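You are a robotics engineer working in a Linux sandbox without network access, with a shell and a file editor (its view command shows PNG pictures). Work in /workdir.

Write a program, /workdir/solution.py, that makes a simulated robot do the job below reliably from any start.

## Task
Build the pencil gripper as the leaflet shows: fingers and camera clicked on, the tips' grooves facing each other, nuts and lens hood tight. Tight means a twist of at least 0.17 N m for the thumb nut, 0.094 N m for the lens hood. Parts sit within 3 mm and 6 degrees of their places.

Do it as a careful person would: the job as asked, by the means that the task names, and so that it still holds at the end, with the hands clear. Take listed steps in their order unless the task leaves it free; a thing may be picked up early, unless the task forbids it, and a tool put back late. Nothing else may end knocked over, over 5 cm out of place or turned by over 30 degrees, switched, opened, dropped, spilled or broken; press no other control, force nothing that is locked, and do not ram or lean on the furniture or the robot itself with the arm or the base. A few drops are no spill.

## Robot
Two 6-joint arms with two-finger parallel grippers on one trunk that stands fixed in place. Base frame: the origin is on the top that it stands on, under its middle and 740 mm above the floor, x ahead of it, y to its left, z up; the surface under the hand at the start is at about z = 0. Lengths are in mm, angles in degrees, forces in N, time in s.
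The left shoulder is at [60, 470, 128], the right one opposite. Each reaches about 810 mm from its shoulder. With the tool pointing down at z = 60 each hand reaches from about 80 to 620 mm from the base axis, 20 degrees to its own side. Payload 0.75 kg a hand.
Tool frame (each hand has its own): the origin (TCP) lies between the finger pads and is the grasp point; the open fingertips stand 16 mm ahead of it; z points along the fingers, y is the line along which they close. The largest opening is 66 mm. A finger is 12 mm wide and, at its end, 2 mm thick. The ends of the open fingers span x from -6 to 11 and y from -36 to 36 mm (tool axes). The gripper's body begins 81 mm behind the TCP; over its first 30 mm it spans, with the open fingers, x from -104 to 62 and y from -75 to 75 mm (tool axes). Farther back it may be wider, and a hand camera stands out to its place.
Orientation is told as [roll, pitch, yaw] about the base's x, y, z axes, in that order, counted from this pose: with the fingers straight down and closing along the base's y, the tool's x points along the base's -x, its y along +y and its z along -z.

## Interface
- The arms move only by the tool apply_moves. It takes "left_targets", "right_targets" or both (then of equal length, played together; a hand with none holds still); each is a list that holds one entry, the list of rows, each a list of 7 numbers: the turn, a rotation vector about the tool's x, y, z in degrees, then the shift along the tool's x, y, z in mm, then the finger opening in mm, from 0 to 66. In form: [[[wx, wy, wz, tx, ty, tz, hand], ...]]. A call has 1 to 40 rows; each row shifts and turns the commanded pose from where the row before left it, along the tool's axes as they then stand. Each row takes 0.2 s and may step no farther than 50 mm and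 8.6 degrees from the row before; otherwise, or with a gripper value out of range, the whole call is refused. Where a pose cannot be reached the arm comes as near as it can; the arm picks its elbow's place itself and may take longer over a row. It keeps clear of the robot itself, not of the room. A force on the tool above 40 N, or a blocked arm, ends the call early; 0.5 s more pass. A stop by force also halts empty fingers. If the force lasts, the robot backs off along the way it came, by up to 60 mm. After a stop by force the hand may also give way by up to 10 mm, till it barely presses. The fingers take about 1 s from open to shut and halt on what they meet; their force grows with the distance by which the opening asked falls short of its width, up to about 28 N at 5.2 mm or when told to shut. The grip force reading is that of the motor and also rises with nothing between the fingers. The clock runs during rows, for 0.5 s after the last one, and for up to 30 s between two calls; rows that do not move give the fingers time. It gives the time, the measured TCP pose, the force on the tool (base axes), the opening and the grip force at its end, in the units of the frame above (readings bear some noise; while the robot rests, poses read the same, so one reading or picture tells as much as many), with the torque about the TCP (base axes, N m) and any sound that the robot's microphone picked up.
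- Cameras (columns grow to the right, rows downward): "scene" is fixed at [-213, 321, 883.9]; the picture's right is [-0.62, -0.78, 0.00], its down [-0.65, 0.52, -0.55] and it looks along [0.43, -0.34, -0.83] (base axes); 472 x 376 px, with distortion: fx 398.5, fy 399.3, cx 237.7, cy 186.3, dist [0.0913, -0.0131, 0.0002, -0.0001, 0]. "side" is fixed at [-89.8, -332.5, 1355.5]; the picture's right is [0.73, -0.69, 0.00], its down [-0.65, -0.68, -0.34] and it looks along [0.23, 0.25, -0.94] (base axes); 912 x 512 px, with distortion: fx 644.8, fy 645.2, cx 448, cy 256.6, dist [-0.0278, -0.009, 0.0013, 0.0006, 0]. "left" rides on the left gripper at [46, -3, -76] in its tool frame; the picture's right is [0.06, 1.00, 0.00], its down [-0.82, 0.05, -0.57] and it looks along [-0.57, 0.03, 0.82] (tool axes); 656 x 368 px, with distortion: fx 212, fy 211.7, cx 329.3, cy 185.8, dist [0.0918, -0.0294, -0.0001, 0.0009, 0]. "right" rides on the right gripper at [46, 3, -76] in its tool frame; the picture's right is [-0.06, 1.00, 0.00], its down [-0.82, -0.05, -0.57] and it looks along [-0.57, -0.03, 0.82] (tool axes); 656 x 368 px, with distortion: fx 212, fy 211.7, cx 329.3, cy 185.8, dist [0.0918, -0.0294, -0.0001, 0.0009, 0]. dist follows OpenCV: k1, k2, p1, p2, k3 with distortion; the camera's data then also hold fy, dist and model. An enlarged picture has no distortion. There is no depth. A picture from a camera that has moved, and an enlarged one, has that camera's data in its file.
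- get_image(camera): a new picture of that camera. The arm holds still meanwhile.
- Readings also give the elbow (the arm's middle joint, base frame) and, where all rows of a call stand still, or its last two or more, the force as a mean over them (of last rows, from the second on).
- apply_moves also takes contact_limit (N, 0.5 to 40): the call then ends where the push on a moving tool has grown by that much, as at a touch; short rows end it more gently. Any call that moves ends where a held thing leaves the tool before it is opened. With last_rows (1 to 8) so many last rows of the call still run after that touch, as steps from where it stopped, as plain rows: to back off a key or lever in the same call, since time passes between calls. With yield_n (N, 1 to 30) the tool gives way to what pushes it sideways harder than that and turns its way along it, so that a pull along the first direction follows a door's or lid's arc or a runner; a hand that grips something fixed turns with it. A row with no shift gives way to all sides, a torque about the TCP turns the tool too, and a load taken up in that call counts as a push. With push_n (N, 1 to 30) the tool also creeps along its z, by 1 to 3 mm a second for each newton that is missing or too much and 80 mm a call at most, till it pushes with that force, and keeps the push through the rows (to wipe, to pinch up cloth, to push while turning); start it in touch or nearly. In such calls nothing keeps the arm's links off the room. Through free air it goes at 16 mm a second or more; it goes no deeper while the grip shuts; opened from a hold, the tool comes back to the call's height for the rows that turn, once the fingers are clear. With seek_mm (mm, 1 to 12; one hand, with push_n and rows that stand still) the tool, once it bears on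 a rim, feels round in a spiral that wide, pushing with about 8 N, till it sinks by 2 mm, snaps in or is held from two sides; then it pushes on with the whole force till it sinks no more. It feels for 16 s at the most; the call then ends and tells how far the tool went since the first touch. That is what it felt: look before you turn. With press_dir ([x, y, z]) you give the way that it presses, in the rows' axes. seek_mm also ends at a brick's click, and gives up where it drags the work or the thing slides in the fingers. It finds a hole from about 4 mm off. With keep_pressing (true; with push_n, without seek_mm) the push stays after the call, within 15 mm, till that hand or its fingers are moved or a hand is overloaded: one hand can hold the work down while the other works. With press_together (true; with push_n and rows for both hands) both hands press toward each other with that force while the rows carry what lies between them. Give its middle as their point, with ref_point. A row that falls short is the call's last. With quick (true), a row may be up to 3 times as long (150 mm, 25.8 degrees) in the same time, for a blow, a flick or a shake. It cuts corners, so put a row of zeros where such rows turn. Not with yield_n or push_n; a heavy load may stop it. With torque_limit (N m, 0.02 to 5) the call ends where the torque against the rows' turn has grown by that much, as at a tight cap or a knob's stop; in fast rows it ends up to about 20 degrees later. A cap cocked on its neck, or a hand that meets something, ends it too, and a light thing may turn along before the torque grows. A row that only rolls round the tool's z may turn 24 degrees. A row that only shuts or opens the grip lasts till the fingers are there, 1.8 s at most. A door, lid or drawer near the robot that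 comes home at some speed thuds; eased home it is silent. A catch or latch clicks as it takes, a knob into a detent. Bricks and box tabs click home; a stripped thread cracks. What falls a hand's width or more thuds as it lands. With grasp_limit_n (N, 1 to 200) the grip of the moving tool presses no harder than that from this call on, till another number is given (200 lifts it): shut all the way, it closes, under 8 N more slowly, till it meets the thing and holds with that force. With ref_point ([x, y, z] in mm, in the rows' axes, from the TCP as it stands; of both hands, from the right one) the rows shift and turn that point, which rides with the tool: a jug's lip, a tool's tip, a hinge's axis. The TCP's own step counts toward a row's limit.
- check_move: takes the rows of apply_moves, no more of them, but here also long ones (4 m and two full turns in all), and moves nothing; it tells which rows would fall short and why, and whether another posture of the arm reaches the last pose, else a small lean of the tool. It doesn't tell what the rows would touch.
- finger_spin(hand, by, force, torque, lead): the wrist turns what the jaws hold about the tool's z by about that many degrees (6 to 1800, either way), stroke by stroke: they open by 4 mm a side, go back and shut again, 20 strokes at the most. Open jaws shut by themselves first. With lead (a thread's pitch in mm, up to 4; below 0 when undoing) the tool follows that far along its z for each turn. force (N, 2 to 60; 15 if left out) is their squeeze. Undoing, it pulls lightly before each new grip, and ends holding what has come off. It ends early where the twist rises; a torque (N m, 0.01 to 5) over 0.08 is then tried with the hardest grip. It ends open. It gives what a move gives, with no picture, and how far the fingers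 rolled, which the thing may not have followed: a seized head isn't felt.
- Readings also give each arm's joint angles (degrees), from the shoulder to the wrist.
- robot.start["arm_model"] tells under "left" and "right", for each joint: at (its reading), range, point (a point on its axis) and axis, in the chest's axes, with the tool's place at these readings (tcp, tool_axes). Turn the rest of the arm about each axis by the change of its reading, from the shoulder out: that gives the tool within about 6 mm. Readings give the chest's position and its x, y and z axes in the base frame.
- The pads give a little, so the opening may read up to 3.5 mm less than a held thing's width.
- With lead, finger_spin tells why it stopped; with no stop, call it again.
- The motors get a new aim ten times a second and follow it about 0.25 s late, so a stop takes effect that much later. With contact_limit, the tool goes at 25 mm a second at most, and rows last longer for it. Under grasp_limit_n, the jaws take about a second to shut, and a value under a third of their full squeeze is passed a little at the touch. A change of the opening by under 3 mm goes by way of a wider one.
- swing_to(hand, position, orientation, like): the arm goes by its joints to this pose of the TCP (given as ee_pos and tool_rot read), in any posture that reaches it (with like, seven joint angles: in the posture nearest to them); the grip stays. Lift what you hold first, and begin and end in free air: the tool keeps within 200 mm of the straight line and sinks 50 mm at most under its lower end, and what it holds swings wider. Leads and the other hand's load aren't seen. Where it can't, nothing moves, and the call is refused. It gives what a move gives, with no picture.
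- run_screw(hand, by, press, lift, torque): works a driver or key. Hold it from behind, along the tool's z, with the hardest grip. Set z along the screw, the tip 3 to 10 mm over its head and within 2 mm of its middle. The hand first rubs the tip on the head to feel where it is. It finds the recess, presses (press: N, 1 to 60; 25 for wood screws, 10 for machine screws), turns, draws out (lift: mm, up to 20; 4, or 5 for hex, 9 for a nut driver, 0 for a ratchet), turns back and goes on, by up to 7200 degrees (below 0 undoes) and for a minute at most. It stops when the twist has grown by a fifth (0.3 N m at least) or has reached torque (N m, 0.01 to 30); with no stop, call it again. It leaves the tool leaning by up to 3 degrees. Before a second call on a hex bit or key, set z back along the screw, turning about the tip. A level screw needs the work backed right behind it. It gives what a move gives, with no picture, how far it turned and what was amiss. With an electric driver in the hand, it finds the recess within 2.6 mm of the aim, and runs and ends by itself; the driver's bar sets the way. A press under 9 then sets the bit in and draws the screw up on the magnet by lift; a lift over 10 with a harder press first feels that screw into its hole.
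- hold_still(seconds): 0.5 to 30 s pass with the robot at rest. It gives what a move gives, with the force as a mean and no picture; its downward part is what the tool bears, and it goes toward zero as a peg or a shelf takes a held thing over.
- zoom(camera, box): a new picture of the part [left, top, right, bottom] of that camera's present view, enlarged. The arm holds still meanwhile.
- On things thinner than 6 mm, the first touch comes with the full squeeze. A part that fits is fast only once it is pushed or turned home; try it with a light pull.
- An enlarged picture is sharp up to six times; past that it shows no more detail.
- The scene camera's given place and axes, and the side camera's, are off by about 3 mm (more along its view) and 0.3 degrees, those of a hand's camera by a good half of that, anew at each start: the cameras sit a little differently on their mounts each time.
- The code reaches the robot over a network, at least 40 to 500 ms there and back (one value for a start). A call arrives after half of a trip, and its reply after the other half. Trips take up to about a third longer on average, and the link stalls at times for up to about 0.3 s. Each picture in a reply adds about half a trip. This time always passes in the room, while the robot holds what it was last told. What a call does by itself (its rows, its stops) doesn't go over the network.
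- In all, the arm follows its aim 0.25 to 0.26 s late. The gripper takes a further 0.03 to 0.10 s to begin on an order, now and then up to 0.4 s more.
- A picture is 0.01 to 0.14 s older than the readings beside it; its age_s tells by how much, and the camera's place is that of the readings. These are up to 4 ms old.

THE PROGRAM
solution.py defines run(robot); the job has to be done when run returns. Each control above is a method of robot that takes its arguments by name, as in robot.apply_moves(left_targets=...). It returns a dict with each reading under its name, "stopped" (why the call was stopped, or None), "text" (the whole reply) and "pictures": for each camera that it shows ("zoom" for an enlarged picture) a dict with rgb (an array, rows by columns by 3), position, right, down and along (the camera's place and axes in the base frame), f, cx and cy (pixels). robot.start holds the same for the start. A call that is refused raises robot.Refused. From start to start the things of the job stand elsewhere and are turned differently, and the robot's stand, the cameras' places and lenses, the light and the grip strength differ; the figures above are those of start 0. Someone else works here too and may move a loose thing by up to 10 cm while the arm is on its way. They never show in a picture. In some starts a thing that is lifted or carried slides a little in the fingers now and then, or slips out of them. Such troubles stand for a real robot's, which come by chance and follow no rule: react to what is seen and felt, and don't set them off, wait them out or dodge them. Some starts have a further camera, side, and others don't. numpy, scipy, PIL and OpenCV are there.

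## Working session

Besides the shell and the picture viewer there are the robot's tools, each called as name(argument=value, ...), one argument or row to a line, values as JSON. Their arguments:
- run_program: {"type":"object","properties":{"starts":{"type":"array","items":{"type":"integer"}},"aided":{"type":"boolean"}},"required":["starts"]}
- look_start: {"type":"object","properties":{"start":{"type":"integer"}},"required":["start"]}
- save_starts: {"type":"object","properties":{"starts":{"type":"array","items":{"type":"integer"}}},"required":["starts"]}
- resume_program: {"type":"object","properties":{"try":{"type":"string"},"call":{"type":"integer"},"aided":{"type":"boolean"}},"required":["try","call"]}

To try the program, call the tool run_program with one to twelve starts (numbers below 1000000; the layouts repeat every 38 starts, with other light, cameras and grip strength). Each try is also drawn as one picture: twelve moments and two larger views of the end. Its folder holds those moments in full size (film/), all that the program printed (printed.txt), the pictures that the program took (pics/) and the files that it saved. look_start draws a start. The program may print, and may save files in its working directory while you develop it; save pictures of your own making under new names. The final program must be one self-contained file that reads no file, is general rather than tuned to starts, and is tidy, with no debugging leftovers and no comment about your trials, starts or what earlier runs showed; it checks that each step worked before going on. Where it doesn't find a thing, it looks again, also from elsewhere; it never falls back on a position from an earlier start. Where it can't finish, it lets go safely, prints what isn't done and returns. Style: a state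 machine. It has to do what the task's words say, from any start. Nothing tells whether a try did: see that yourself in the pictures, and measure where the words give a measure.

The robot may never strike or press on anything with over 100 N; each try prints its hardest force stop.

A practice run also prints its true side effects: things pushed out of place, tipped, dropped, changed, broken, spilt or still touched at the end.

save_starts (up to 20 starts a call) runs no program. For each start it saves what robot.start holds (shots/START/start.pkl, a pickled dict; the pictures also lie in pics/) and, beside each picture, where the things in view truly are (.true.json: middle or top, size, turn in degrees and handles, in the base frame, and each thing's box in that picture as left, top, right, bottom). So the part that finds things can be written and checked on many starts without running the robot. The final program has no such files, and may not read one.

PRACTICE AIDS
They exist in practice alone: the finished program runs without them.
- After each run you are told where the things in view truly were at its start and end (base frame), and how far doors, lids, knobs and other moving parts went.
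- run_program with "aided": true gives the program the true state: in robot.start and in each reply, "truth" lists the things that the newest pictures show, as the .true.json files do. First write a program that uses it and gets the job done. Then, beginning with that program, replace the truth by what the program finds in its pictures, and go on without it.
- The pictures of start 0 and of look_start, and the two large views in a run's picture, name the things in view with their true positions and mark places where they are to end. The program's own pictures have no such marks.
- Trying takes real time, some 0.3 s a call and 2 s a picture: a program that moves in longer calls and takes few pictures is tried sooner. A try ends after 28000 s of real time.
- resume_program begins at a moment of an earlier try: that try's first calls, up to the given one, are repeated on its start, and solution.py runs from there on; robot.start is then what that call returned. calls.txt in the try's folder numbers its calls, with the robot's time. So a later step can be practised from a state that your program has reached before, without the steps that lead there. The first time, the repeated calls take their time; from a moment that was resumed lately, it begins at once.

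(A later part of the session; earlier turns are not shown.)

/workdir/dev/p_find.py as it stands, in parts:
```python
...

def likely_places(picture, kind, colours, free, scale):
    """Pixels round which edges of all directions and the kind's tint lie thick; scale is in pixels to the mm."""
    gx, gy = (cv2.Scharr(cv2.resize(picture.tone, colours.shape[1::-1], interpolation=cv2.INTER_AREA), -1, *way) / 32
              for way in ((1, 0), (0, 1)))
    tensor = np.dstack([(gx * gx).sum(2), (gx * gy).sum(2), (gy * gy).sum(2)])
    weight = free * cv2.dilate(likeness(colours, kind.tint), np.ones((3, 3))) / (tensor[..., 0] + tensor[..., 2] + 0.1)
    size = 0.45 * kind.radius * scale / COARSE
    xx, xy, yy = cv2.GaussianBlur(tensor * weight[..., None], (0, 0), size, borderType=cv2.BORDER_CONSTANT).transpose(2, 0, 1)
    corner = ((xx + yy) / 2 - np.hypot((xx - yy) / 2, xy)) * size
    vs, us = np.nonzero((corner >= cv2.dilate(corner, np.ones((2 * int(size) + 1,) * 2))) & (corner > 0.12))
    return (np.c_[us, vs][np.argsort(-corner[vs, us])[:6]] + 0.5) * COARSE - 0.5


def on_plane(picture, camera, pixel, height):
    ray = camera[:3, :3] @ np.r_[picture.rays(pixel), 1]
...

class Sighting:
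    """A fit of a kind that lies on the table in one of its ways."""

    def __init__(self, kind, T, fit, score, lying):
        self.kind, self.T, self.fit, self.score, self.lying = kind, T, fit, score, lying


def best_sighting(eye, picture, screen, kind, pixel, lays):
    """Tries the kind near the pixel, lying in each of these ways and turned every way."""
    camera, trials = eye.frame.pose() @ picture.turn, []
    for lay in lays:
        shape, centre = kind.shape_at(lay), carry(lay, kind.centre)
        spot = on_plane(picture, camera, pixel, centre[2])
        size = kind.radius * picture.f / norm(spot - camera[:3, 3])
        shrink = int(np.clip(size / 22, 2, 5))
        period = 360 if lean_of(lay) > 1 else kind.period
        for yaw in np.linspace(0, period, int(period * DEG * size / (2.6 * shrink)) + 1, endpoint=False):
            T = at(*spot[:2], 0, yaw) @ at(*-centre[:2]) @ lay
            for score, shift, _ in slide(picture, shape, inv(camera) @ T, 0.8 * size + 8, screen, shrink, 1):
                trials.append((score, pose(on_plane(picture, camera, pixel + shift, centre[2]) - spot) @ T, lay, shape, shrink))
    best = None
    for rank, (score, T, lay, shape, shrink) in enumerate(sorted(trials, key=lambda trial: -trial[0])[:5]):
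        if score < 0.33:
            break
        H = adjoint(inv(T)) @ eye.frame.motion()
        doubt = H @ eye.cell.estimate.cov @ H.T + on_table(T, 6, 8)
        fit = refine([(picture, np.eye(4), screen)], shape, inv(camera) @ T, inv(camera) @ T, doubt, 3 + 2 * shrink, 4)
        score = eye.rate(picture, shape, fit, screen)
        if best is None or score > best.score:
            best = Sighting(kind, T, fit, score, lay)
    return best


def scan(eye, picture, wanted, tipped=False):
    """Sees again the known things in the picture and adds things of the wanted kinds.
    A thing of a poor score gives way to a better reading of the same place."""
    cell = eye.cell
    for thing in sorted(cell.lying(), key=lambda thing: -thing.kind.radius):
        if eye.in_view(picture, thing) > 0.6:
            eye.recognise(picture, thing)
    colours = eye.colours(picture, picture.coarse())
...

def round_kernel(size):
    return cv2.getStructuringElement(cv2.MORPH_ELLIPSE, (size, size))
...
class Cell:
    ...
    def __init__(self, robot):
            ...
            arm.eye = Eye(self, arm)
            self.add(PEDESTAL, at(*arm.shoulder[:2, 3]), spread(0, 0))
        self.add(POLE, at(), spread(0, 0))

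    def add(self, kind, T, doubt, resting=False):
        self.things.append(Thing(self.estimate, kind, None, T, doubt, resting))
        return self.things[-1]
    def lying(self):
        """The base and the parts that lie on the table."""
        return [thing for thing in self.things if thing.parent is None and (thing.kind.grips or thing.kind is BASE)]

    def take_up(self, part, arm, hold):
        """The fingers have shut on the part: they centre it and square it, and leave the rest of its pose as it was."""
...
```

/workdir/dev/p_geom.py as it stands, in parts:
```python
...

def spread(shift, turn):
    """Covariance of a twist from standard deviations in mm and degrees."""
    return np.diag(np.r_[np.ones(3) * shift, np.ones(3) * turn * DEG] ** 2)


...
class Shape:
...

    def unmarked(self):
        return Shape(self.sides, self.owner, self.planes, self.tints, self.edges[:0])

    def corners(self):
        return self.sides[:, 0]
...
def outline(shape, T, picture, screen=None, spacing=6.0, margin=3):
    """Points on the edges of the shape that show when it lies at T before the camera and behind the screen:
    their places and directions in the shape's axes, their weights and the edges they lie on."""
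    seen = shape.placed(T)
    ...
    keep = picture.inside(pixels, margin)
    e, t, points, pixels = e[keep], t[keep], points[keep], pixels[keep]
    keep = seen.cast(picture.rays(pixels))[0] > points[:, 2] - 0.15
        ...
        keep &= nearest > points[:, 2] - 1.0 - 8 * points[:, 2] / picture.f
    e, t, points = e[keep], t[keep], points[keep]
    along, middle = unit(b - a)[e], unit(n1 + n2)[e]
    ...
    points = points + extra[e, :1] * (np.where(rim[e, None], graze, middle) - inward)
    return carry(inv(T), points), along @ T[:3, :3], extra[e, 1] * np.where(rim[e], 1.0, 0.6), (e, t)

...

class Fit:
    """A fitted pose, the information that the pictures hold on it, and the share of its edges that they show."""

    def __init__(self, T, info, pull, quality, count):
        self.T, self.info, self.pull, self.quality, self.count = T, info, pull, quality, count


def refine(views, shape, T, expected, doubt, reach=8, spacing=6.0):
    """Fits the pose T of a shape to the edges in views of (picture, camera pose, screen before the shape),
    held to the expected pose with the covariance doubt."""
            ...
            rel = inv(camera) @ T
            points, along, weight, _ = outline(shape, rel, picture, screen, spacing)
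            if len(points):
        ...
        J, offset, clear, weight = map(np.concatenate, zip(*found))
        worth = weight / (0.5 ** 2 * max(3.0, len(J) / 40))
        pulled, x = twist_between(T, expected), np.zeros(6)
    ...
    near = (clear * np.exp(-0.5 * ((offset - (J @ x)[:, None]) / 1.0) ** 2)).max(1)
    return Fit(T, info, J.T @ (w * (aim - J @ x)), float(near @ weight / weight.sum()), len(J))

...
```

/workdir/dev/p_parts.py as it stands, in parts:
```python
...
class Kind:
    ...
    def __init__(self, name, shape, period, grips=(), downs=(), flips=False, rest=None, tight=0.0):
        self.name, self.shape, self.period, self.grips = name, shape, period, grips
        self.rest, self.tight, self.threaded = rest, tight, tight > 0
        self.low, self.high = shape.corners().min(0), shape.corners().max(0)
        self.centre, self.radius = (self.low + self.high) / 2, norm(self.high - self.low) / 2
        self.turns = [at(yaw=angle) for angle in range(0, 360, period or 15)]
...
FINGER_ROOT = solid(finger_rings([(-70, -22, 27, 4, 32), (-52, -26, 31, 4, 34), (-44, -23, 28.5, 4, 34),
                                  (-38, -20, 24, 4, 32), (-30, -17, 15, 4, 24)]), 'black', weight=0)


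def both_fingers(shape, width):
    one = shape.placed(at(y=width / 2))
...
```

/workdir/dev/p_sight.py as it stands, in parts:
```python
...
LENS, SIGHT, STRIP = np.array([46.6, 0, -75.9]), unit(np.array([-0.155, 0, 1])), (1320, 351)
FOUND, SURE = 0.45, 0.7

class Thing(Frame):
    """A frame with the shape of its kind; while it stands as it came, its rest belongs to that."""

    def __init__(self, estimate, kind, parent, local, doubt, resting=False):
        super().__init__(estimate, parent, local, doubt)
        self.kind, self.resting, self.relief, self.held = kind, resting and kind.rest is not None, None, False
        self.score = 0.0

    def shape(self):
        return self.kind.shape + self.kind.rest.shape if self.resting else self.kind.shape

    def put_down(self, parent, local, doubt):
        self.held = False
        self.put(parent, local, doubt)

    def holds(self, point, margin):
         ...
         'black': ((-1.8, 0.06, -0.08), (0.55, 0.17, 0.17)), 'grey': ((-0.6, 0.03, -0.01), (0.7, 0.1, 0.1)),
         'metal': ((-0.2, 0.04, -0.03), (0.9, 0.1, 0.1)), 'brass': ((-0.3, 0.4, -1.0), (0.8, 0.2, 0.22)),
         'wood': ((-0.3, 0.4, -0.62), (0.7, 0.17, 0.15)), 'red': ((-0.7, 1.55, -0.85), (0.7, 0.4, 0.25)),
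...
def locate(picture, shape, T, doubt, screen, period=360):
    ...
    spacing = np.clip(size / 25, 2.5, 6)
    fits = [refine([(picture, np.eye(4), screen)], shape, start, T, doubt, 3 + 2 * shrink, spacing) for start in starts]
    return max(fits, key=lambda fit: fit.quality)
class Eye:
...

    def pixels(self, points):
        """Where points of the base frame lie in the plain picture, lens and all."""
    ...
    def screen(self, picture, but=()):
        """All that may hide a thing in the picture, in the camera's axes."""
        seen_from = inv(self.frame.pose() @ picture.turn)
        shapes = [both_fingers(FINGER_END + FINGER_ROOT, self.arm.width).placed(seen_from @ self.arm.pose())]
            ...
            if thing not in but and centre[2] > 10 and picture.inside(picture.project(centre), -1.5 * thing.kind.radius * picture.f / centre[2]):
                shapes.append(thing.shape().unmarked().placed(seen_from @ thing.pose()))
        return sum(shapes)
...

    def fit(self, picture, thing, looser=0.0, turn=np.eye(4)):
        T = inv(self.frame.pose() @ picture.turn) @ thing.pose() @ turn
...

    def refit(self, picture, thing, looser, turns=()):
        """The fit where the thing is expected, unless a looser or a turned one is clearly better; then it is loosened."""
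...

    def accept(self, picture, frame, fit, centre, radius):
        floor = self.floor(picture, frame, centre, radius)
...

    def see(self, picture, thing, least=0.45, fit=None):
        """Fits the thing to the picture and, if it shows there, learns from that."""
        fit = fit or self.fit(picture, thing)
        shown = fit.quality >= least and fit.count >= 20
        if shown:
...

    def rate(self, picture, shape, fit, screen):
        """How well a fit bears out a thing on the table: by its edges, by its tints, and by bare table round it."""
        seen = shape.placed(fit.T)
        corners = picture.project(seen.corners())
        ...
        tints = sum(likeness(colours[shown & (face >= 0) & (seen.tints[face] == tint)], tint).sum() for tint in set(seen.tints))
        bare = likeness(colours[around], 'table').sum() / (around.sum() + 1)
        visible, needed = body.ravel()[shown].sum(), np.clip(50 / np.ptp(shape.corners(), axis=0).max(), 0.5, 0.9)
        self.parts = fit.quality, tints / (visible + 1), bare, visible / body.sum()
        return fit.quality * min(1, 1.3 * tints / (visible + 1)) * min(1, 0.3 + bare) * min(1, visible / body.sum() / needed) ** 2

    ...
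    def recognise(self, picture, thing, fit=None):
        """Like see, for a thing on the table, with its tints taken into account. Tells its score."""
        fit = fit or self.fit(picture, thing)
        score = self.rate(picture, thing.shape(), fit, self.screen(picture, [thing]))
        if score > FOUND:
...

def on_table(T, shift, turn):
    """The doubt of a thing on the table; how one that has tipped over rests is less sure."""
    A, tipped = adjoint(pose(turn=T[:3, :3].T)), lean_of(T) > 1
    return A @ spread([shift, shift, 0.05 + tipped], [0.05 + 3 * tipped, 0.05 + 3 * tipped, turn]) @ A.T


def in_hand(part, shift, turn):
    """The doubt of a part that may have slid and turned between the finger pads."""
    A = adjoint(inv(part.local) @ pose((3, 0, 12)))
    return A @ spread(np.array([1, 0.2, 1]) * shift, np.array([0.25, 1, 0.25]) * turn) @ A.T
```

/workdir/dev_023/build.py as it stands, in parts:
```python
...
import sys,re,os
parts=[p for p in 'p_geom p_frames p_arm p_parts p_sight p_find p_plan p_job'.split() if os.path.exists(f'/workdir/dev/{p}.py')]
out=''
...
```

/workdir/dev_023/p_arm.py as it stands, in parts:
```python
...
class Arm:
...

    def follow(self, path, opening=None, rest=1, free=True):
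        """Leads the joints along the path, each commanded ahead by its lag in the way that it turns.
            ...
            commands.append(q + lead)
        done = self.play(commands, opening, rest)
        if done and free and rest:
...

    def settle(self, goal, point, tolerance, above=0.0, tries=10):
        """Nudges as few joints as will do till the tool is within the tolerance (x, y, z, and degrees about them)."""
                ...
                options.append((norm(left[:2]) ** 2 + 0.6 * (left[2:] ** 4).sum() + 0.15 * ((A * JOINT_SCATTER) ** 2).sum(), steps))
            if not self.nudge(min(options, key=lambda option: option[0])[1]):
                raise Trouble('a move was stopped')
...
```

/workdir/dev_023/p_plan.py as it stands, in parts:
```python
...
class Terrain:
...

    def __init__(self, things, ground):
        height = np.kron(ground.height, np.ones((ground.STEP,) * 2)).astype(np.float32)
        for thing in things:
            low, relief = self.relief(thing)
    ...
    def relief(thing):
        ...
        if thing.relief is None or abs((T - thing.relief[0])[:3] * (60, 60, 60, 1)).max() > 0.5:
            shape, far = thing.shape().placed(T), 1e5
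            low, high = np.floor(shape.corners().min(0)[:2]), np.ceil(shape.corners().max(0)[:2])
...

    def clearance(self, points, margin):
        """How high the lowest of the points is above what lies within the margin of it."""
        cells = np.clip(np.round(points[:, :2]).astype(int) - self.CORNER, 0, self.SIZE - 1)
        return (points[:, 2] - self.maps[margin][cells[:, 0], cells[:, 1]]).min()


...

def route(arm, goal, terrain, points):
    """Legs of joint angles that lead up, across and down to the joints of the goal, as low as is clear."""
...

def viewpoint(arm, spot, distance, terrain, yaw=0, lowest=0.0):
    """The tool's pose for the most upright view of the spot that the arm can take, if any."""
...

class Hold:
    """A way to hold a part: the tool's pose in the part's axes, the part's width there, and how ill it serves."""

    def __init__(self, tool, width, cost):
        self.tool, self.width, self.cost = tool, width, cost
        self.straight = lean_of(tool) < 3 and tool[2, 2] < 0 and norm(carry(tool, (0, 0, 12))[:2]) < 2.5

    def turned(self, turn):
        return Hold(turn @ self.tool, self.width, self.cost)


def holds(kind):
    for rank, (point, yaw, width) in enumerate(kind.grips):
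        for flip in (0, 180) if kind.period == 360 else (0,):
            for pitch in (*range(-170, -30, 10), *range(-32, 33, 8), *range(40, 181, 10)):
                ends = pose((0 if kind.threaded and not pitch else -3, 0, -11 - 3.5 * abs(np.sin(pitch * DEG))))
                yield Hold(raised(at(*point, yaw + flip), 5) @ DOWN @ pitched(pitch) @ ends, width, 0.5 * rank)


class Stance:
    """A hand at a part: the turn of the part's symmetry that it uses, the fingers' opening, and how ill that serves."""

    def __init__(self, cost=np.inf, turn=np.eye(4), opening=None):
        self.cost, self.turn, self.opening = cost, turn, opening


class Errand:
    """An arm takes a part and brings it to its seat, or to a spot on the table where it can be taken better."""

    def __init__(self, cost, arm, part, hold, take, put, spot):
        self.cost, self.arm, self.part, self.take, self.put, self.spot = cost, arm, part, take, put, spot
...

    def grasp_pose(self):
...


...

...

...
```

View /tmp/v.png

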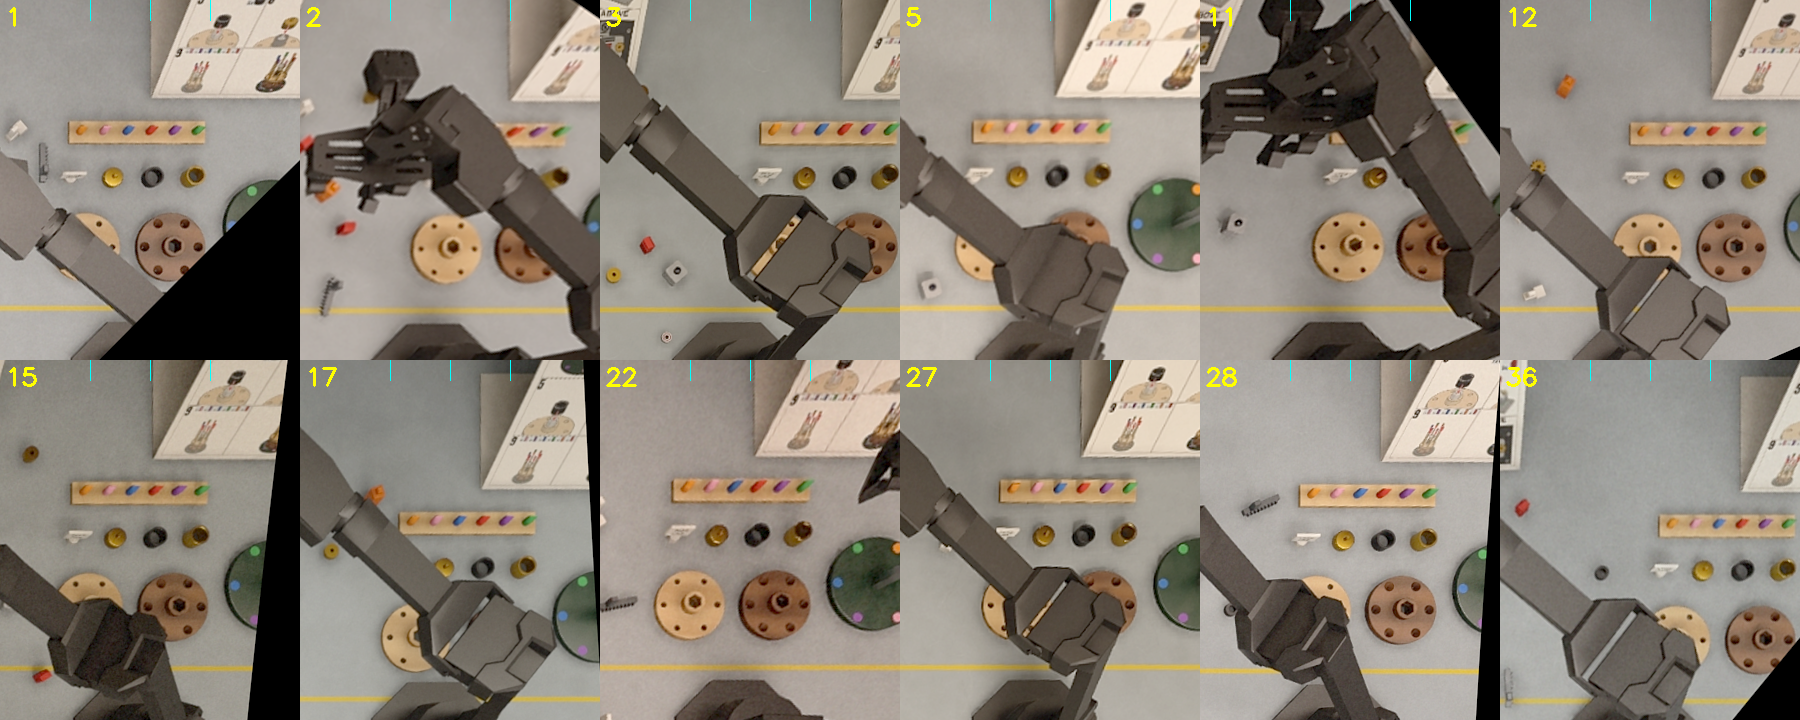

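```bash
cd /workdir/dev; cat > /tmp/e.py <<'E'
import sys;sys.path.insert(0,'/workdir/dev')
from ed import *
sub('p_parts.py',"""        self.rest, self.tight, self.threaded = rest, tight, tight > 0
""","""        self.rest, self.tight, self.threaded = rest, tight, tight > 0
        self.tints = [shape.tints[0]] + (rest.tints if rest else [])
""")
sub('p_sight.py',"FOUND, SURE = 0.45, 0.7","FOUND, CLEAR, SURE = 0.45, 0.58, 0.7")
sub('p_sight.py',"'brass': ((-0.3, 0.4, -1.0), (0.8, 0.2, 0.22))","'brass': ((-0.6, 0.5, -1.0), (0.95, 0.26, 0.22))")
cut('p_sight.py','    def __init__(self, estimate, kind, parent, local, doubt, resting=False):','    def shape(self):','''    def __init__(self, estimate, kind, parent, local, doubt, resting=False):
        super().__init__(estimate, parent, local, doubt)
        self.kind, self.resting, self.held, self.propped = kind, resting and kind.rest is not None, False, False
        self.score, self.relief = 0.0, None

''')
sub('p_sight.py','''    """A frame with the shape of its kind; while it stands as it came, its rest belongs to that."""''','''    """A frame with the shape of its kind; while it stands as it came, its rest belongs to that.
    A loose thing that doesn't lie on the table alone is propped."""''')
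sub('p_sight.py','''    def put_down(self, parent, local, doubt):
        self.held = False
        self.put(parent, local, doubt)
''','''    def put_down(self, parent, local, doubt, propped=False):
        self.held, self.propped = False, propped
        self.put(parent, local, doubt)

    def middle(self):
        return carry(self.pose(), self.kind.centre)
''')
cut('p_sight.py','    def refit(','    def accept(','''    def refit(self, picture, thing, guesses, enough=1.0):
        """The fit where the thing is expected, unless that is not good enough and one of the guesses (turn, doubt)
        is clearly better; then the thing is turned and loosened to that."""
        best, choice = self.fit(picture, thing), None
        for turn, doubt in guesses:
            if best.quality < enough:
                fit = self.fit(picture, thing, doubt, turn)
                if fit.quality > max(best.quality + 0.05, FOUND) and fit.count > 0.5 * best.count:
                    best, choice = fit, (turn, doubt)
        if choice:
            thing.put(thing.parent, thing.local @ choice[0], choice[1] + spread(0.5, 0.5))
        return best

''')
sub('p_sight.py','def see(self, picture, thing, least=0.45, fit=None):','def see(self, picture, thing, least=FOUND, fit=None):')
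cut('p_sight.py','    def rate(','        seen = shape.placed','''    def rate(self, picture, shape, fit, screen, on_bare=True):
        """How well a fit bears out a thing: by its edges, by its tints, and by bare table round it."""
''')
sub('p_sight.py',"bare = likeness(colours[around], 'table').sum() / (around.sum() + 1)","bare = likeness(colours[around], 'table').sum() / (around.sum() + 1) if on_bare else 1")
sub('p_sight.py',"        self.parts = fit.quality, tints / (visible + 1), bare, visible / body.sum()\n","")
sub('p_sight.py','''"""Like see, for a thing on the table, with its tints taken into account. Tells its score."""''','''"""Like see, for a loose thing, with its tints taken into account. Tells its score."""''')
sub('p_sight.py',"score = self.rate(picture, thing.shape(), fit, self.screen(picture, [thing]))","score = self.rate(picture, thing.shape(), fit, self.screen(picture, [thing]), not thing.propped)")
E
python /tmp/e.py; grep -n "def refit" -A16 p_sight.py
```

```text
170:    def refit(self, picture, thing, guesses, enough=1.0):
171-        """The fit where the thing is expected, unless that is not good enough and one of the guesses (turn, doubt)
172-        is clearly better; then the thing is turned and loosened to that."""
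173-        best, choice = self.fit(picture, thing), None
174-        for turn, doubt in guesses:
175-            if best.quality < enough:
176-                fit = self.fit(picture, thing, doubt, turn)
177-                if fit.quality > max(best.quality + 0.05, FOUND) and fit.count > 0.5 * best.count:
178-                    best, choice = fit, (turn, doubt)
179-        if choice:
180-            thing.put(thing.parent, thing.local @ choice[0], choice[1] + spread(0.5, 0.5))
181-        return best
182-
183-    def accept(self, picture, frame, fit, centre, radius):
184-        floor = self.floor(picture, frame, centre, radius)
185-        self.cell.estimate.learn(self.frame, frame, picture.turn @ fit.T, fit.info, fit.pull, floor)
186-
```

```bash
cd /workdir/dev; cat > /tmp/e.py <<'E'
import sys;sys.path.insert(0,'/workdir/dev')
from ed import *
# ---- geom
cut('p_geom.py','    def unmarked(self):','    def corners(self):','')
cut('p_geom.py','class Fit:','def refine(','''class Fit:
    """A fitted pose, the information that the pictures hold on it, the share of its edges that they show,
    and the length of these edges in pixels."""

    def __init__(self, T, info, pull, quality, length):
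        self.T, self.info, self.pull, self.quality, self.length = T, info, pull, quality, length


''')
cut('p_geom.py','def refine(','        worth = weight','''def refine(picture, shape, T, expected, doubt, screen, reach, spacing):
    """Fits the pose T of a shape before the camera to the picture's edges, held to the expected pose by its doubt."""
    hold = np.linalg.inv(doubt)
    for far, blurs in ((reach, reach / np.array([2, 3, 4, 6])), (4, (1.6, 1.2, 0.9)), (3, (0.8, 0.7))):
        points, along, weight = outline(shape, T, picture, screen, spacing)
        if len(points) < 8:
            return Fit(T, np.zeros((6, 6)), np.zeros(6), 0.0, 0.0)
        pixels, normals = edge_normals(picture, T, points, along)
        J, (offset, clear) = edge_slopes(picture, T, points, normals), edges_across(picture, pixels, normals, far)
''')
sub('p_geom.py','float(near @ weight / weight.sum()), len(J))','float(near @ weight / weight.sum()), len(J) * spacing)')
sub('p_geom.py','points, along, weight, _ = outline(','points, along, weight = outline(')
sub('p_geom.py',", extra[e, 1] * np.where(rim[e], 1.0, 0.6), (e, t)",", extra[e, 1] * np.where(rim[e], 1.0, 0.6)")
sub('p_geom.py',"their places and directions in the shape's axes, their weights and the edges they lie on.","their places and directions in the shape's axes, and their weights.")
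sub('p_geom.py',"    e, t, points, pixels = e[keep], t[keep], points[keep], pixels[keep]","    e, points, pixels = e[keep], points[keep], pixels[keep]")
sub('p_geom.py',"    e, t, points = e[keep], t[keep], points[keep]","    e, points = e[keep], points[keep]")
sub('p_geom.py','''def spread(shift, turn):
    """Covariance of a twist from standard deviations in mm and degrees."""
    return np.diag(np.r_[np.ones(3) * shift, np.ones(3) * turn * DEG] ** 2)
''','''def spread(shift, turn, axes=np.eye(4)):
    """Covariance of a twist from standard deviations in mm and degrees, along and about these axes."""
    return adjoint(axes) @ np.diag(np.r_[np.ones(3) * shift, np.ones(3) * turn * DEG] ** 2) @ adjoint(axes).T
''')
# ---- sight
sub('p_sight.py','refine([(picture, np.eye(4), screen)], shape, start, T, doubt, 3 + 2 * shrink, spacing)','refine(picture, shape, start, T, doubt, screen, 3 + 2 * shrink, spacing)')
sub('p_sight.py','thing.shape().unmarked().placed','thing.shape().placed')
cut('p_sight.py','    def fit(self','    def accept(','''    def fit(self, picture, thing, turn=np.eye(4), looser=0.0):
        T = inv(self.place(picture)) @ thing.pose() @ turn
        doubt = self.cell.estimate.doubt(self.frame, thing) + self.floor(picture, thing, thing.kind.centre, thing.kind.radius)
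        A = adjoint(inv(turn))
        return locate(picture, thing.shape(), T, A @ (doubt + looser) @ A.T, self.screen(picture, [thing]), thing.kind.period)

    def refit(self, picture, thing, guesses, wild_guesses=()):
        """The fit where the thing is expected, unless a guess (turn, doubt) fits clearly better; then the thing is
        turned and loosened to that. The wild guesses are tried only while no fit is clear."""
        best, choice = self.fit(picture, thing), None
        for rank, guess in enumerate([*guesses, *wild_guesses]):
            if rank < len(guesses) or best.quality < CLEAR:
                fit = self.fit(picture, thing, *guess)
                if fit.quality > max(best.quality + 0.05, FOUND) and fit.length > 0.5 * best.length:
                    best, choice = fit, guess
        if choice:
            A = adjoint(inv(choice[0]))
            thing.local = thing.local @ choice[0]
            thing.loosen(A @ choice[1] @ A.T)
        return best

''')
sub('p_sight.py','fit.count >= 20','fit.length >= 80')
sub('p_sight.py','''    def pixels(self, points):''','''    def place(self, picture):
        """The pose of the camera of a picture that was just taken."""
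        return self.frame.pose() @ picture.turn

    def pixels(self, points):''')
sub('p_sight.py','inv(self.frame.pose() @ picture.turn)','inv(self.place(picture))',0)
cut('p_sight.py','def on_table(',None,'''def on_table(T, shift, turn):
    """The doubt of a thing on the table; how one that has tipped over rests is less sure."""
    tipped = lean_of(T) > 1
    return spread([shift, shift, 0.05 + tipped], [0.05 + 3 * tipped, 0.05 + 3 * tipped, turn], pose(turn=T[:3, :3].T))


def in_hand(part, shift, turn):
    """The doubt of a part that may have slid and turned between the finger pads."""
    return spread(np.array([1, 0.2, 1]) * shift, np.array([0.25, 1, 0.25]) * turn, inv(part.local) @ PADS)


def about(axes, turn):
    """The same turn, made about these axes."""
    return axes @ turn @ inv(axes)
''')
sub('p_parts.py',"def both_fingers(","PADS = pose((3, 0, 12))\n\n\ndef both_fingers(")
sub('p_parts.py',"'black', weight=0)\n\n\nPADS","'black', weight=0)\nPADS")
# ---- find
cut('p_find.py','def likely_places(','def on_plane(','''def likely_places(picture, kind, colours, free, scale):
    """Pixels round which edges of all directions and the kind's tints lie thick; scale is in pixels to the mm."""
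    gx, gy = (cv2.Scharr(cv2.resize(picture.tone, colours.shape[1::-1], interpolation=cv2.INTER_AREA), -1, *way) / 32
              for way in ((1, 0), (0, 1)))
    tensor = np.dstack([(gx * gx).sum(2), (gx * gy).sum(2), (gy * gy).sum(2)])
    tinted = cv2.dilate(np.max([likeness(colours, tint) for tint in kind.tints], 0), np.ones((3, 3)))
    weight, size = free * tinted / (tensor[..., 0] + tensor[..., 2] + 0.1), 0.45 * kind.radius * scale / COARSE
    xx, xy, yy = cv2.GaussianBlur(tensor * weight[..., None], (0, 0), size, borderType=cv2.BORDER_CONSTANT).transpose(2, 0, 1)
    corner = ((xx + yy) / 2 - np.hypot((xx - yy) / 2, xy)) * size
    vs, us = np.nonzero((corner >= cv2.dilate(corner, np.ones((2 * int(size) + 1,) * 2))) & (corner > 0.12))
    return (np.c_[us, vs][np.argsort(-corner[vs, us])[:6]] + 0.5) * COARSE - 0.5


''')
cut('p_find.py','class Sighting:','def round_kernel(','''class Sighting:
    """A fit of a kind that lies on the table in one of its lays, or is propped (lay None).
    Of two readings of one place, that with more edges to show is worth more."""

    def __init__(self, kind, T, fit, score, lay):
        self.kind, self.T, self.fit, self.score, self.lay = kind, T, fit, score, lay
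        self.worth = (score - FOUND) * np.sqrt(fit.length)

    def enter(self, eye, picture, thing=None):
        """Makes it a thing of the cell, or what is known of this thing."""
        thing = thing or eye.cell.add(self.kind, self.T, 0)
        thing.put_down(None, self.T, spread(50, 30) if self.lay is None else on_table(self.T, 50, 30), self.lay is None)
        thing.score, thing.resting = self.score, self.kind.rest is not None and self.lay is self.kind.lays[0]
        eye.accept(picture, thing, self.fit, self.kind.centre, self.kind.radius)
        return thing


def table_sightings(eye, picture, screen, kind, pixel, lay):
    """Tries the kind near the pixel, lying in this way and turned every way."""
    camera, shape, centre, trials = eye.place(picture), kind.shape_at(lay), carry(lay, kind.centre), []
    spot = on_plane(picture, camera, pixel, centre[2])
    size = kind.radius * picture.f / norm(spot - camera[:3, 3])
    shrink, period = int(np.clip(size / 22, 2, 5)), 360 if lean_of(lay) > 1 else kind.period
    for yaw in np.linspace(0, period, int(period * DEG * size / (2.6 * shrink)) + 1, endpoint=False):
        T = at(*spot[:2], 0, yaw) @ at(*-centre[:2]) @ lay
        for score, shift, _ in slide(picture, shape, inv(camera) @ T, 0.8 * size + 8, screen, shrink, 1):
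            if score > 0.33:
                trials.append((score, pose(on_plane(picture, camera, pixel + shift, centre[2]) - spot) @ T))
    for _, T in sorted(trials, key=lambda trial: -trial[0])[:4]:
        H = adjoint(inv(T)) @ eye.frame.motion()
        doubt = H @ eye.cell.estimate.cov @ H.T + on_table(T, 6, 8)
        fit = refine(picture, shape, inv(camera) @ T, inv(camera) @ T, doubt, screen, 3 + 2 * shrink, 4)
        yield Sighting(kind, T, fit, eye.rate(picture, shape, fit, screen), lay)


def ranked(sightings):
    return sorted((each for each in sightings if each.worth > 0), key=lambda each: -each.worth)


def scan(eye, picture, wanted, tipped=()):
    """Sees again the known things in the picture and adds things of the wanted kinds, of which some may have tipped over.
    A thing of a poor score gives way to a better reading of the same place."""
    cell = eye.cell
    for thing in sorted(cell.lying(), key=lambda thing: -thing.kind.radius):
        if eye.in_view(picture, thing) > 0.6:
            eye.recognise(picture, thing)
    colours, scale = eye.colours(picture, picture.coarse()), picture.f / eye.frame.pose()[2, 3]
    for small in (False, True):
        doubtful = [thing for thing in cell.lying() if thing.score < SURE and thing.kind.radius <= 50]
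        screen = eye.screen(picture, doubtful)
        free = 1 - cv2.dilate(covered(picture, screen), np.ones((3, 3)))
        if small:
            free *= 1 - too_broad(clutter(eye, picture, screen))
        for each in ranked(each for kind in wanted if (kind.radius <= 50) == small
                           for pixel in likely_places(picture, kind, colours, free, scale)
                           for lay in (kind.lays if kind in tipped else kind.lays[:1])
                           for each in table_sightings(eye, picture, screen, kind, pixel, lay)):
            centre = carry(eye.place(picture) @ each.fit.T, each.kind.centre)
            rivals = [thing for thing in cell.things if thing.holds(centre, 4)]
            if all(thing in doubtful and thing.score < each.score - 0.03 for thing in rivals):
                cell.things = [thing for thing in cell.things if thing not in rivals]
                each.enter(eye, picture)


def sides_of(kind, step):
    """Directions, step radians apart, from which the kind can be seen; those that look alike count once."""
    index = np.arange(int(4 * np.pi / step ** 2)) + 0.5
    z, angle = 1 - 2 * index / len(index), index * np.pi * (3 - np.sqrt(5))
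    likes, kept = np.array(kind.likes)[:, :3, :3], np.zeros((0, 3))
    for way in np.c_[np.sqrt(1 - z * z) * np.cos(angle), np.sqrt(1 - z * z) * np.sin(angle), z]:
        if not (kept @ (likes @ way).T > np.cos(0.7 * step)).any():
            kept = np.r_[kept, [way]]
    return kept


def unexplained(picture, known):
    """The picture with little heed for the edges of the known shape."""
    marks = np.zeros(picture.size[::-1], np.uint8)
    us, vs = picture.project(outline(known, np.eye(4), picture, None, 2)[0]).round().astype(int).clip(0, picture.size - 1).T
    marks[vs, us] = 1
    return picture.heeding(1 - 0.75 * cv2.dilate(marks, round_kernel(7)))


def propped_sightings(eye, picture, screen, kind, spot):
    """Tries the kind with its middle near the spot, turned every way in space. The picture heeds no known edges."""
    camera, middle, trials = eye.place(picture), pose(kind.centre), []
    spot, shape = carry(inv(camera), spot), kind.shape.placed(inv(middle))
    size = kind.radius * picture.f / norm(spot)
    shrink = int(np.clip(size / 14, 1, 10))
    for way in sides_of(kind, 0.3):
        facing = aligning(way, -unit(spot))
        for score, shift, spin in slide(picture, shape, pose(spot) @ facing, 0.7 * size + 8, None, shrink, 1, np.arange(0, 360, 10) * DEG):
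            trials.append((score, shifted_in_view(picture, pose(spot, rot(unit(spot) * spin)) @ facing, shift)))
    for _, T in sorted(trials, key=lambda trial: -trial[0])[:8]:
        doubt = spread((4, 4, 0.06 * norm(spot)), 12, middle @ aligning((0, 0, 1), unit(T[:3, 3]) @ T[:3, :3]))
        T = start = T @ inv(middle)
        for reach in (4 + 2 * shrink, 6):
            fit = refine(picture, kind.shape, T, start, doubt, screen, reach, 4)
            T = fit.T
        if fit.length:
            pixels = picture.project(carry(T, outline(kind.shape, T, picture, None, 4)[0]))
            new = min(1, 0.3 + picture.sample(pixels, picture.heed).mean())
            yield Sighting(kind, camera @ T, fit, new * eye.rate(picture, kind.shape, fit, screen, False), None)


def confirm(eye, part):
    """Looks closely at a loose part and at its neighbours. Tells whether it is there, be it turned or tipped over."""
    kind, picture = part.kind, eye.aim(part, 22)
    looser = spread(3, 6, pose(kind.centre)) if part.propped else on_table(part.pose(), 6, 10)
    fit, screen = eye.refit(picture, part, [(np.eye(4), looser)]), eye.screen(picture, [part])
    score = max(eye.rate(picture, part.shape(), fit, screen, not part.propped), fit.quality - CLEAR + FOUND)
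    pixel = picture.project(carry(inv(eye.place(picture)), part.middle()))
    others = ranked(each for lay in kind.lays if not part.propped for each in table_sightings(eye, picture, screen, kind, pixel, lay))
    if others and others[0].worth > 1.15 * Sighting(kind, None, fit, score, None).worth:
        others[0].enter(eye, picture, part)
    elif score < FOUND or not eye.see(picture, part, fit=fit):
        return False
    for thing in eye.cell.lying():
        if thing is not part and thing.kind is not BASE and eye.in_view(picture, thing) > 0.6:
            eye.recognise(picture, thing)
    return True


''')
sub('p_find.py','thing.shape().unmarked().placed','thing.shape().placed')
cut('p_find.py','    def take_up(',None,'''    def take_up(self, part, arm, turn, hold):
        """The fingers have shut on the part: they centre it and square it, and leave the rest of its pose as it was.
        From here on its axes are those of the turn of its symmetry that the hold goes by."""
        if part.resting:
            self.add(part.kind.rest, part.pose(), on_table(part.pose(), 1.5, 2))
        off = twist_between(PADS, inv(arm.pose()) @ part.pose() @ turn @ hold @ PADS) * (1, 0, 1, 0, 1, 0)
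        part.resting, part.held = False, True
        part.put(arm.tool, twisted(PADS, off) @ inv(hold @ PADS), spread(0.1, 0.3))
        part.loosen(in_hand(part, 0.4, 1.0))
''')
sub('p_find.py','''    def add(self, kind, T, doubt, resting=False):
        self.things.append(Thing(self.estimate, kind, None, T, doubt, resting))''','''    def add(self, kind, T, doubt):
        self.things.append(Thing(self.estimate, kind, None, T, doubt))''')
sub('p_find.py','''"""The base and the parts that lie on the table."""''','''"""The base and the loose parts."""''')
sub('p_find.py',"spread(0, 0))","0)",0)
sub('p_sight.py','''    def __init__(self, estimate, kind, parent, local, doubt, resting=False):''','''    def __init__(self, estimate, kind, parent, local, doubt):''')
sub('p_sight.py',"kind, resting and kind.rest is not None, False, False","kind, False, False, False")
E
python /tmp/e.py; python -c "import p_find"; sed -n '/^def refine/,/^def slide/p' p_geom.py
```

```text
def refine(picture, shape, T, expected, doubt, screen, reach, spacing):
    """Fits the pose T of a shape before the camera to the picture's edges, held to the expected pose by its doubt."""
    hold = np.linalg.inv(doubt)
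    for far, blurs in ((reach, reach / np.array([2, 3, 4, 6])), (4, (1.6, 1.2, 0.9)), (3, (0.8, 0.7))):
        points, along, weight = outline(shape, T, picture, screen, spacing)
        if len(points) < 8:
            return Fit(T, np.zeros((6, 6)), np.zeros(6), 0.0, 0.0)
        pixels, normals = edge_normals(picture, T, points, along)
        J, (offset, clear) = edge_slopes(picture, T, points, normals), edges_across(picture, pixels, normals, far)
        worth = weight / (0.5 ** 2 * max(3.0, len(J) / 40))
        pulled, x = twist_between(T, expected), np.zeros(6)
        for blur in np.repeat(blurs, 2):
            match = clear * np.exp(-0.5 * ((offset - (J @ x)[:, None]) / blur) ** 2)
            total = match.sum(1)
            aim = (match * offset).sum(1) / (total + 1e-9)
            w = worth * total / (total + 0.15) * min(1, (1.2 / blur) ** 2)
            info = J.T @ (J * w[:, None])
            x = np.linalg.solve(info + hold, J.T @ (w * aim) + hold @ pulled)
        T = twisted(T, x)
    near = (clear * np.exp(-0.5 * ((offset - (J @ x)[:, None]) / 1.0) ** 2)).max(1)
    return Fit(T, info, J.T @ (w * (aim - J @ x)), float(near @ weight / weight.sum()), len(J) * spacing)


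def slide(picture, shape, T, radius, screen=None, shrink=3, count=2, spins=(0.0,)):
```

```bash
cd /workdir/dev; cat > /tmp/e.py <<'E'
import sys;sys.path.insert(0,'/workdir/dev')
from ed import *
cut('p_plan.py','def route(','def viewpoint(','''def route(arm, goal, terrain, points, gap, slope):
    """Legs of joint angles that lead up, across and down to the joints of the goal. On the way across, the points
    keep the gap to what lies under them and no more, as far as that slope allows; high things are gone round."""
    start = arm.joints
    first, last = arm.pose_at(start), arm.pose_at(goal)
    way = last[:3, 3] - first[:3, 3]
    shares = np.linspace(0, 1, int(max(norm(way) / 15, abs(goal - start).max() / 6)) + 2)
    across = [arm.pose_at(start + t * (goal - start)) for t in shares]
    aside, inward = unit(np.cross(way, (0, 0, 1))), unit((arm.shoulder - last)[:3, 3] * (1, 1, 0))
    bulges = [np.zeros(3)] + [size * side for size in (50, 100) for side in (aside, -aside, inward)]
    for margin in Terrain.MARGINS[::-1]:
        options = []
        for bulge in bulges:
            poses = [pose(bulge * min(1, 3 * t, 3 - 3 * t)) @ T for t, T in zip(shares, across)]
            needs = np.array([T[2, 3] + gap - terrain.clearance(carry(T, points), margin) for T in poses])
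            needs[[0, -1]] = np.maximum(needs[[0, -1]], (first[2, 3], last[2, 3]))
            along = np.r_[0, np.cumsum(norm(np.diff([T[:2, 3] for T in poses], axis=0)) + 1)]
            heights = (needs - slope * np.maximum(abs(along[:, None] - along) - 20, 0)).max(1)
            for rise in (0, 15, 40, 80):
                options.append(((heights[1:] + rise) @ np.diff(along) + 200 * (heights.max() + rise),
                                [raised(T, height + rise - T[2, 3]) for T, height in zip(poses, heights)]))
        for _, poses in sorted(options, key=lambda option: option[0]):
            level = list(itertools.takewhile(lambda q: q is not None, (joints_near(arm, T) for T in poses)))
            if len(level) == len(poses) and all(terrain.clearance(carry(arm.pose_at(q), points), margin) > gap - 4 for q in level):
                up, down = (upright_leg(arm, T, arm.pose_at(q)[2, 3] - T[2, 3]) for T, q in ((first, level[0]), (last, level[-1])))
                return [leg for leg in ([start, *up], level, [*down[::-1], goal]) if np.ptp(leg, axis=0).max() > 0.05]
    raise Trouble('no clear way was found')


''')
cut('p_plan.py','class Hold:','def nearness(','''class Hold:
    """A way to hold a part: the tool's pose in the part's axes, the part's width there, and how ill it serves."""

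    def __init__(self, tool, width, cost):
        self.tool, self.width, self.cost = tool, width, cost
        self.straight = lean_of(tool) < 3 and tool[2, 2] < 0 and norm(carry(tool, (0, 0, 12))[:2]) < 2.5


def holds(kind):
    pitches = (*range(-170, -30, 10), -45, *range(-32, 33, 8), 45, *range(40, 181, 10))
    for rank, (point, yaw, width) in enumerate(kind.grips):
        for flip, pitch in itertools.product((0, 180) if kind.period == 360 else (0,), pitches):
            ends = pose((0 if kind.threaded and not pitch else -3, 0, -11 - 3.5 * abs(np.sin(pitch * DEG))))
            yield Hold(raised(at(*point, yaw + flip), 5) @ DOWN @ pitched(pitch) @ ends, width, 0.5 * rank)


class Stance:
    """A hand at a part: how ill it serves, the turn of the part's symmetry that it uses, and the fingers' opening."""

    def __init__(self, cost=np.inf, turn=np.eye(4), opening=None):
        self.cost, self.turn, self.opening = cost, turn, opening


class Errand:
    """An arm takes a part and brings it to its seat, or to a spot on the table where it can be taken better."""

    def __init__(self, cost, arm, part, hold, take, spot, put):
        self.cost, self.arm, self.part, self.hold, self.take, self.spot, self.put = cost, arm, part, hold, take, spot, put

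    def grasp_pose(self):
        return self.part.pose() @ self.take.turn @ self.hold.tool


# The gaps beside the part, the margins round the fingers, and how ill those serve.
PICKING = ((7, 12, 0), (5, 4, 0.4), (4, 1, 1.5), (2.5, 1, 3))
PLACING = ((4, 4, 0), (3, 1, 0.7), (1.5, 1, 2))
RELAY_COST = 3.0


class Planner:
    """Finds the least ill way of a part to its seat, by spots on the table if need be. Shunned tool poses cost more."""

    def __init__(self, cell, step, seat, shunned, part, hold=None):
        self.arms, self.kind, self.shunned, self.part = cell.arms, step.kind, shunned, part
        self.terrain, self.holds = terrain_of(cell, part), [*holds(step.kind), *([hold] if hold else [])]
        puts = self.stances(seat, step.kind.turns, step.entry + 6, PLACING, step.sink)
        # For each arm and hold: the cost of the way on, its first spot, and the stance there.
        self.direct = {(arm, each): (put.cost + max(0, lean_of(each.tool) - 34) / 2, None, put)
                       for (arm, each), put in puts.items() if each.straight or not step.kind.threaded}
        self.relayed = {}
        if hold:
            self.takes = {(arm, hold): Stance(0) for arm in self.arms if arm.tool is part.parent}
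        else:
            self.takes = self.stances(part.pose(), step.kind.likes, 20, PICKING, keep_near=0.5)

    def stances(self, T, turns, rise, gaps, sink=0.0, keep_near=0.0):
        """For each arm and hold, the best way to have it on the part at T, and to rise from there.
        The finger ends may meet things over the last sink mm."""
        found = {}
        for hold in self.holds:
            tools = T @ np.array(turns) @ hold.tool
            for index in np.nonzero((tools[:, 2, 2] < -0.6) & (abs(tools[:, 2, 1]) < (0.7 if self.part.propped else 0.25)))[0]:
                tool = tools[index]
                for arm in self.arms:
                    best = found.get((arm, hold), Stance())
                    cost = lean_of(tool) / 20 + strain(arm, tool)
                    if cost < best.cost:
                        cost += (max(0, strain(arm, raised(tool, rise)) - strain(arm, tool))
                                 + keep_near * (1 - nearness(raised(tool, 45), arm.pose()))
                                 + sum(5 * nearness(tool, other) for who, other in self.shunned if who is arm))
                    for gap, margin, extra in gaps:
                        opening = min(hold.width + 2 * gap, WIDEST)
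                        if cost + extra < best.cost and self.terrain.clearance(carry(tool, hand_points(opening)), margin) > 0.3 - sink:
                            best = found[arm, hold] = Stance(cost + extra, turns[index], opening)
        return found

    def spots(self):
        """For one free place after the other, the ways in which the part can be laid there."""
        kind, upright = self.kind, any(hold.straight for _, hold in self.takes) and self.part.pose()[2, 2] > 0.9
        lays = [at()] * (kind is not BOARD) + [lay for lay in kind.lays if not upright and abs(lay[2, 2]) < 0.5]
        for place in free_places(self.terrain, 0.8 * kind.radius):
            spots = [at(*place, 0, yaw) @ at(*-carry(lay, kind.centre)[:2]) @ lay
                     for lay in lays for yaw in range(0, 360 if lean_of(lay) > 1 else kind.period or 1, 30)]
            spots = [T for T in spots if self.terrain.clearance(carry(T, lattice(kind.low - 6, kind.high + 6, 12)) * (1, 1, 0), 12) >= 0]
            yield [(T, self.stances(T, kind.likes, 20, PICKING)) for T in spots]

    def best(self, detour):
        errands = [Errand(hold.cost + take.cost + extra + ways[arm, hold][0], arm, self.part, hold, take, *ways[arm, hold][1:])
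                   for ways, extra in ((self.direct, detour), (self.relayed, 0))
                   for (arm, hold), take in self.takes.items() if (arm, hold) in ways]
        return min(errands, key=lambda errand: errand.cost, default=None)

    def errand(self, detour=0.0):
        """The best errand, if any; a detour by the table is worth so much."""
        if not self.takes or not self.direct:
            return None
        enough = RELAY_COST + 0.7 + min(take.cost for take in self.takes.values()) + min(way[0] for way in self.direct.values())
        known, more, none = [], self.spots(), (np.inf,)
        for tried in range(25):
            if self.best(detour) and self.best(detour).cost < enough + 0.2 * tried ** 2:
                break
            known += next(more, [])
            for spot, stances in 3 * known:
                rest = RELAY_COST + min((stance.cost + key[1].cost + min(self.direct.get(key, none)[0], self.relayed.get(key, none)[0])
                                         for key, stance in stances.items()), default=np.inf)
                for key, stance in stances.items():
                    if stance.cost + rest < self.relayed.get(key, none)[0]:
                        self.relayed[key] = stance.cost + rest, spot, stance
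        return self.best(detour)


def free_places(terrain, radius):
    """Places on the table with so much room round them, the handiest first."""
    taken, patch = [], np.concatenate([ring(disc(2 * share * radius), 0) for share in (0.2, 0.6, 1)])
    for place in sorted(lattice((90, -350), (440, 350), 25), key=lambda place: norm((place - (170, 0)) * (0.6, 1))):
        if terrain.clearance(patch + (*place, 0), 12) >= 0 and all(norm(place - other) > 30 for other in taken):
            taken.append(place)
            yield place


''')
sub('p_plan.py','''    def clearance(self, points, margin):
        """How high the lowest of the points is above what lies within the margin of it."""
        cells = np.clip(np.round(points[:, :2]).astype(int) - self.CORNER, 0, self.SIZE - 1)
        return (points[:, 2] - self.maps[margin][cells[:, 0], cells[:, 1]]).min()
''','''    def gaps(self, points, margin):
        """How high the points are above what lies within the margin of them."""
        cells = np.clip(np.round(points[:, :2]).astype(int) - self.CORNER, 0, self.SIZE - 1)
        return points[:, 2] - self.maps[margin][cells[:, 0], cells[:, 1]]

    def clearance(self, points, margin):
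        return self.gaps(points, margin).min()

    def bears(self, kind, T, slack):
        """Whether a thing at T neither floats over what is there nor sinks into it."""
        corners = carry(T, kind.shape.corners())
        return self.clearance(corners, 12) < slack and np.percentile(self.gaps(corners, 1), 60) > -slack and corners[:, 2].min() > -slack
''')
sub('p_plan.py','''    def __init__(self, things, ground):
        height = np.kron(ground.height, np.ones((ground.STEP,) * 2)).astype(np.float32)
''','''    def __init__(self, things, unknown):
        height = np.kron(unknown, np.ones((Ground.STEP,) * 2)).astype(np.float32)
''')
sub('p_plan.py','''def terrain_of(cell, without=None):
    return Terrain([thing for thing in cell.things if thing is not without and not thing.held], cell.ground)''','''def terrain_of(cell, without=None, known_only=False):
    things = [thing for thing in cell.things if thing is not without and not thing.held]
    return Terrain(things, cell.ground.height * (not known_only))''')
sub('p_arm.py','def follow(self, path, opening=None, rest=1, free=True):','def follow(self, path, opening=None, rest=1, free=True, **limits):')
sub('p_arm.py','done = self.play(commands, opening, rest)','done = self.play(commands, opening, rest, **limits)')
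sub('p_arm.py','def settle(self, goal, point, tolerance, above=0.0, tries=10):','def settle(self, goal, point, tolerance, above=0.0, tries=10, free=True):')
sub('p_arm.py','key=lambda option: option[0])[1]):','key=lambda option: option[0])[1], free):')
E
python /tmp/e.py; python -c "import p_plan"
```

```text
(no output)
```

```bash
cd /workdir; python - <<'E'
import glob,re,collections,numpy as np
np.set_printoptions(precision=1,suppress=True,linewidth=200)
D=collections.defaultdict(list)
for f in glob.glob('runs/023_*/trace.txt'):
    for l in open(f):
        m=re.search(r'MOUNTED ([a-z ]+) \[(.*?)\]',l)
        if m: D[m[1]].append([float(x) for x in m[2].split()])
for k,v in D.items():
    v=np.array(v);print('%-15s'%k,len(v),'med',np.median(v,0),'2nd max',np.sort(abs(v),0)[-2],'max',abs(v).max(0))
E
```

```text
driver board    12 med [ 0.2  0.2  0.2 -0.2 -0.2  0. ] 2nd max [0.9 0.5 0.9 0.7 4.3 0.2] max [1.4 1.3 1.  2.  5.8 0.2]
motor           11 med [-0.   0.  -0.3  0.1  0.1  0. ] 2nd max [1.1 0.6 0.9 0.6 1.3 0.6] max [2.8 0.7 1.6 1.4 6.4 0.6]
light ring      11 med [ 0.3  0.1  0.2 -0.   0.  -0. ] 2nd max [0.5 0.3 0.6 0.1 0.5 0.2] max [0.6 0.4 1.3 0.2 1.3 0.2]
motor shell     11 med [ 0.3  0.2  0.1  0.4  0.2 -0.1] 2nd max [0.6 0.4 0.2 0.9 0.5 0.4] max [0.6 0.5 0.4 1.1 0.9 0.4]
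jaw guide       11 med [ 0.3  0.1 -0.1  0.1  0.1  0. ] 2nd max [0.6 0.3 0.4 0.3 0.5 0.2] max [0.7 0.4 0.4 0.3 0.6 0.4]
pinion          8 med [-0.3  0.5 -0.1  0.1 -0.1 -0.1] 2nd max [1.  0.7 0.8 0.2 0.3 0.4] max [1.1 1.3 1.4 0.7 0.3 4.4]
toothed jaw     16 med [ 0.6 -0.   0.2 -0.2  0.  -0.1] 2nd max [2.9 0.8 0.6 0.3 0.3 0.4] max [2.9 0.9 1.3 0.4 0.3 0.4]
slotted cover   6 med [ 0.4  0.3  0.3  0.5 -0.1  0.1] 2nd max [0.4 0.5 0.5 0.7 0.3 0.2] max [0.5 0.8 0.6 0.9 0.4 0.3]
ball bearing    6 med [-0.2  0.2 -0.2  0.1 -0.2 -0.2] 2nd max [1.3 0.4 0.6 0.7 0.7 0.5] max [6.1 1.9 3.  0.9 4.5 0.5]
thumb nut       12 med [-0.  -0.1 -0.3  0.1 -0.  -0. ] 2nd max [0.2 0.2 0.6 0.4 0.7 1.2] max [0.3 0.3 0.7 0.5 0.8 1.3]
gripper finger  12 med [-0.6  0.1  0.4  0.  -0.   0. ] 2nd max [3.4 0.7 0.8 0.2 0.2 0.4] max [3.4 0.9 0.9 0.4 2.8 0.4]
grooved tip     12 med [ 0.6  0.3  0.1 -0.1  0.1 -0.2] 2nd max [3.4 0.8 0.6 0.6 0.3 0.4] max [3.8 1.  0.8 0.7 0.5 0.5]
camera post     6 med [-0.1  0.4  0.5 -0.   0.  -0. ] 2nd max [0.1 0.5 0.9 0.1 0.1 0.2] max [0.2 0.5 1.1 0.1 0.2 0.2]
camera          5 med [-0.1  0.2  0.2  0.4 -0.1  0.1] 2nd max [0.2 0.3 0.4 0.4 0.2 0.3] max [0.4 0.3 0.5 0.6 0.3 0.4]
lens hood       4 med [ 0.1 -0.   0.3  0.1  0.   0.5] 2nd max [0.1 0.2 0.3 0.1 0.  0.7] max [0.3 0.2 0.5 0.1 0.1 1. ]
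```

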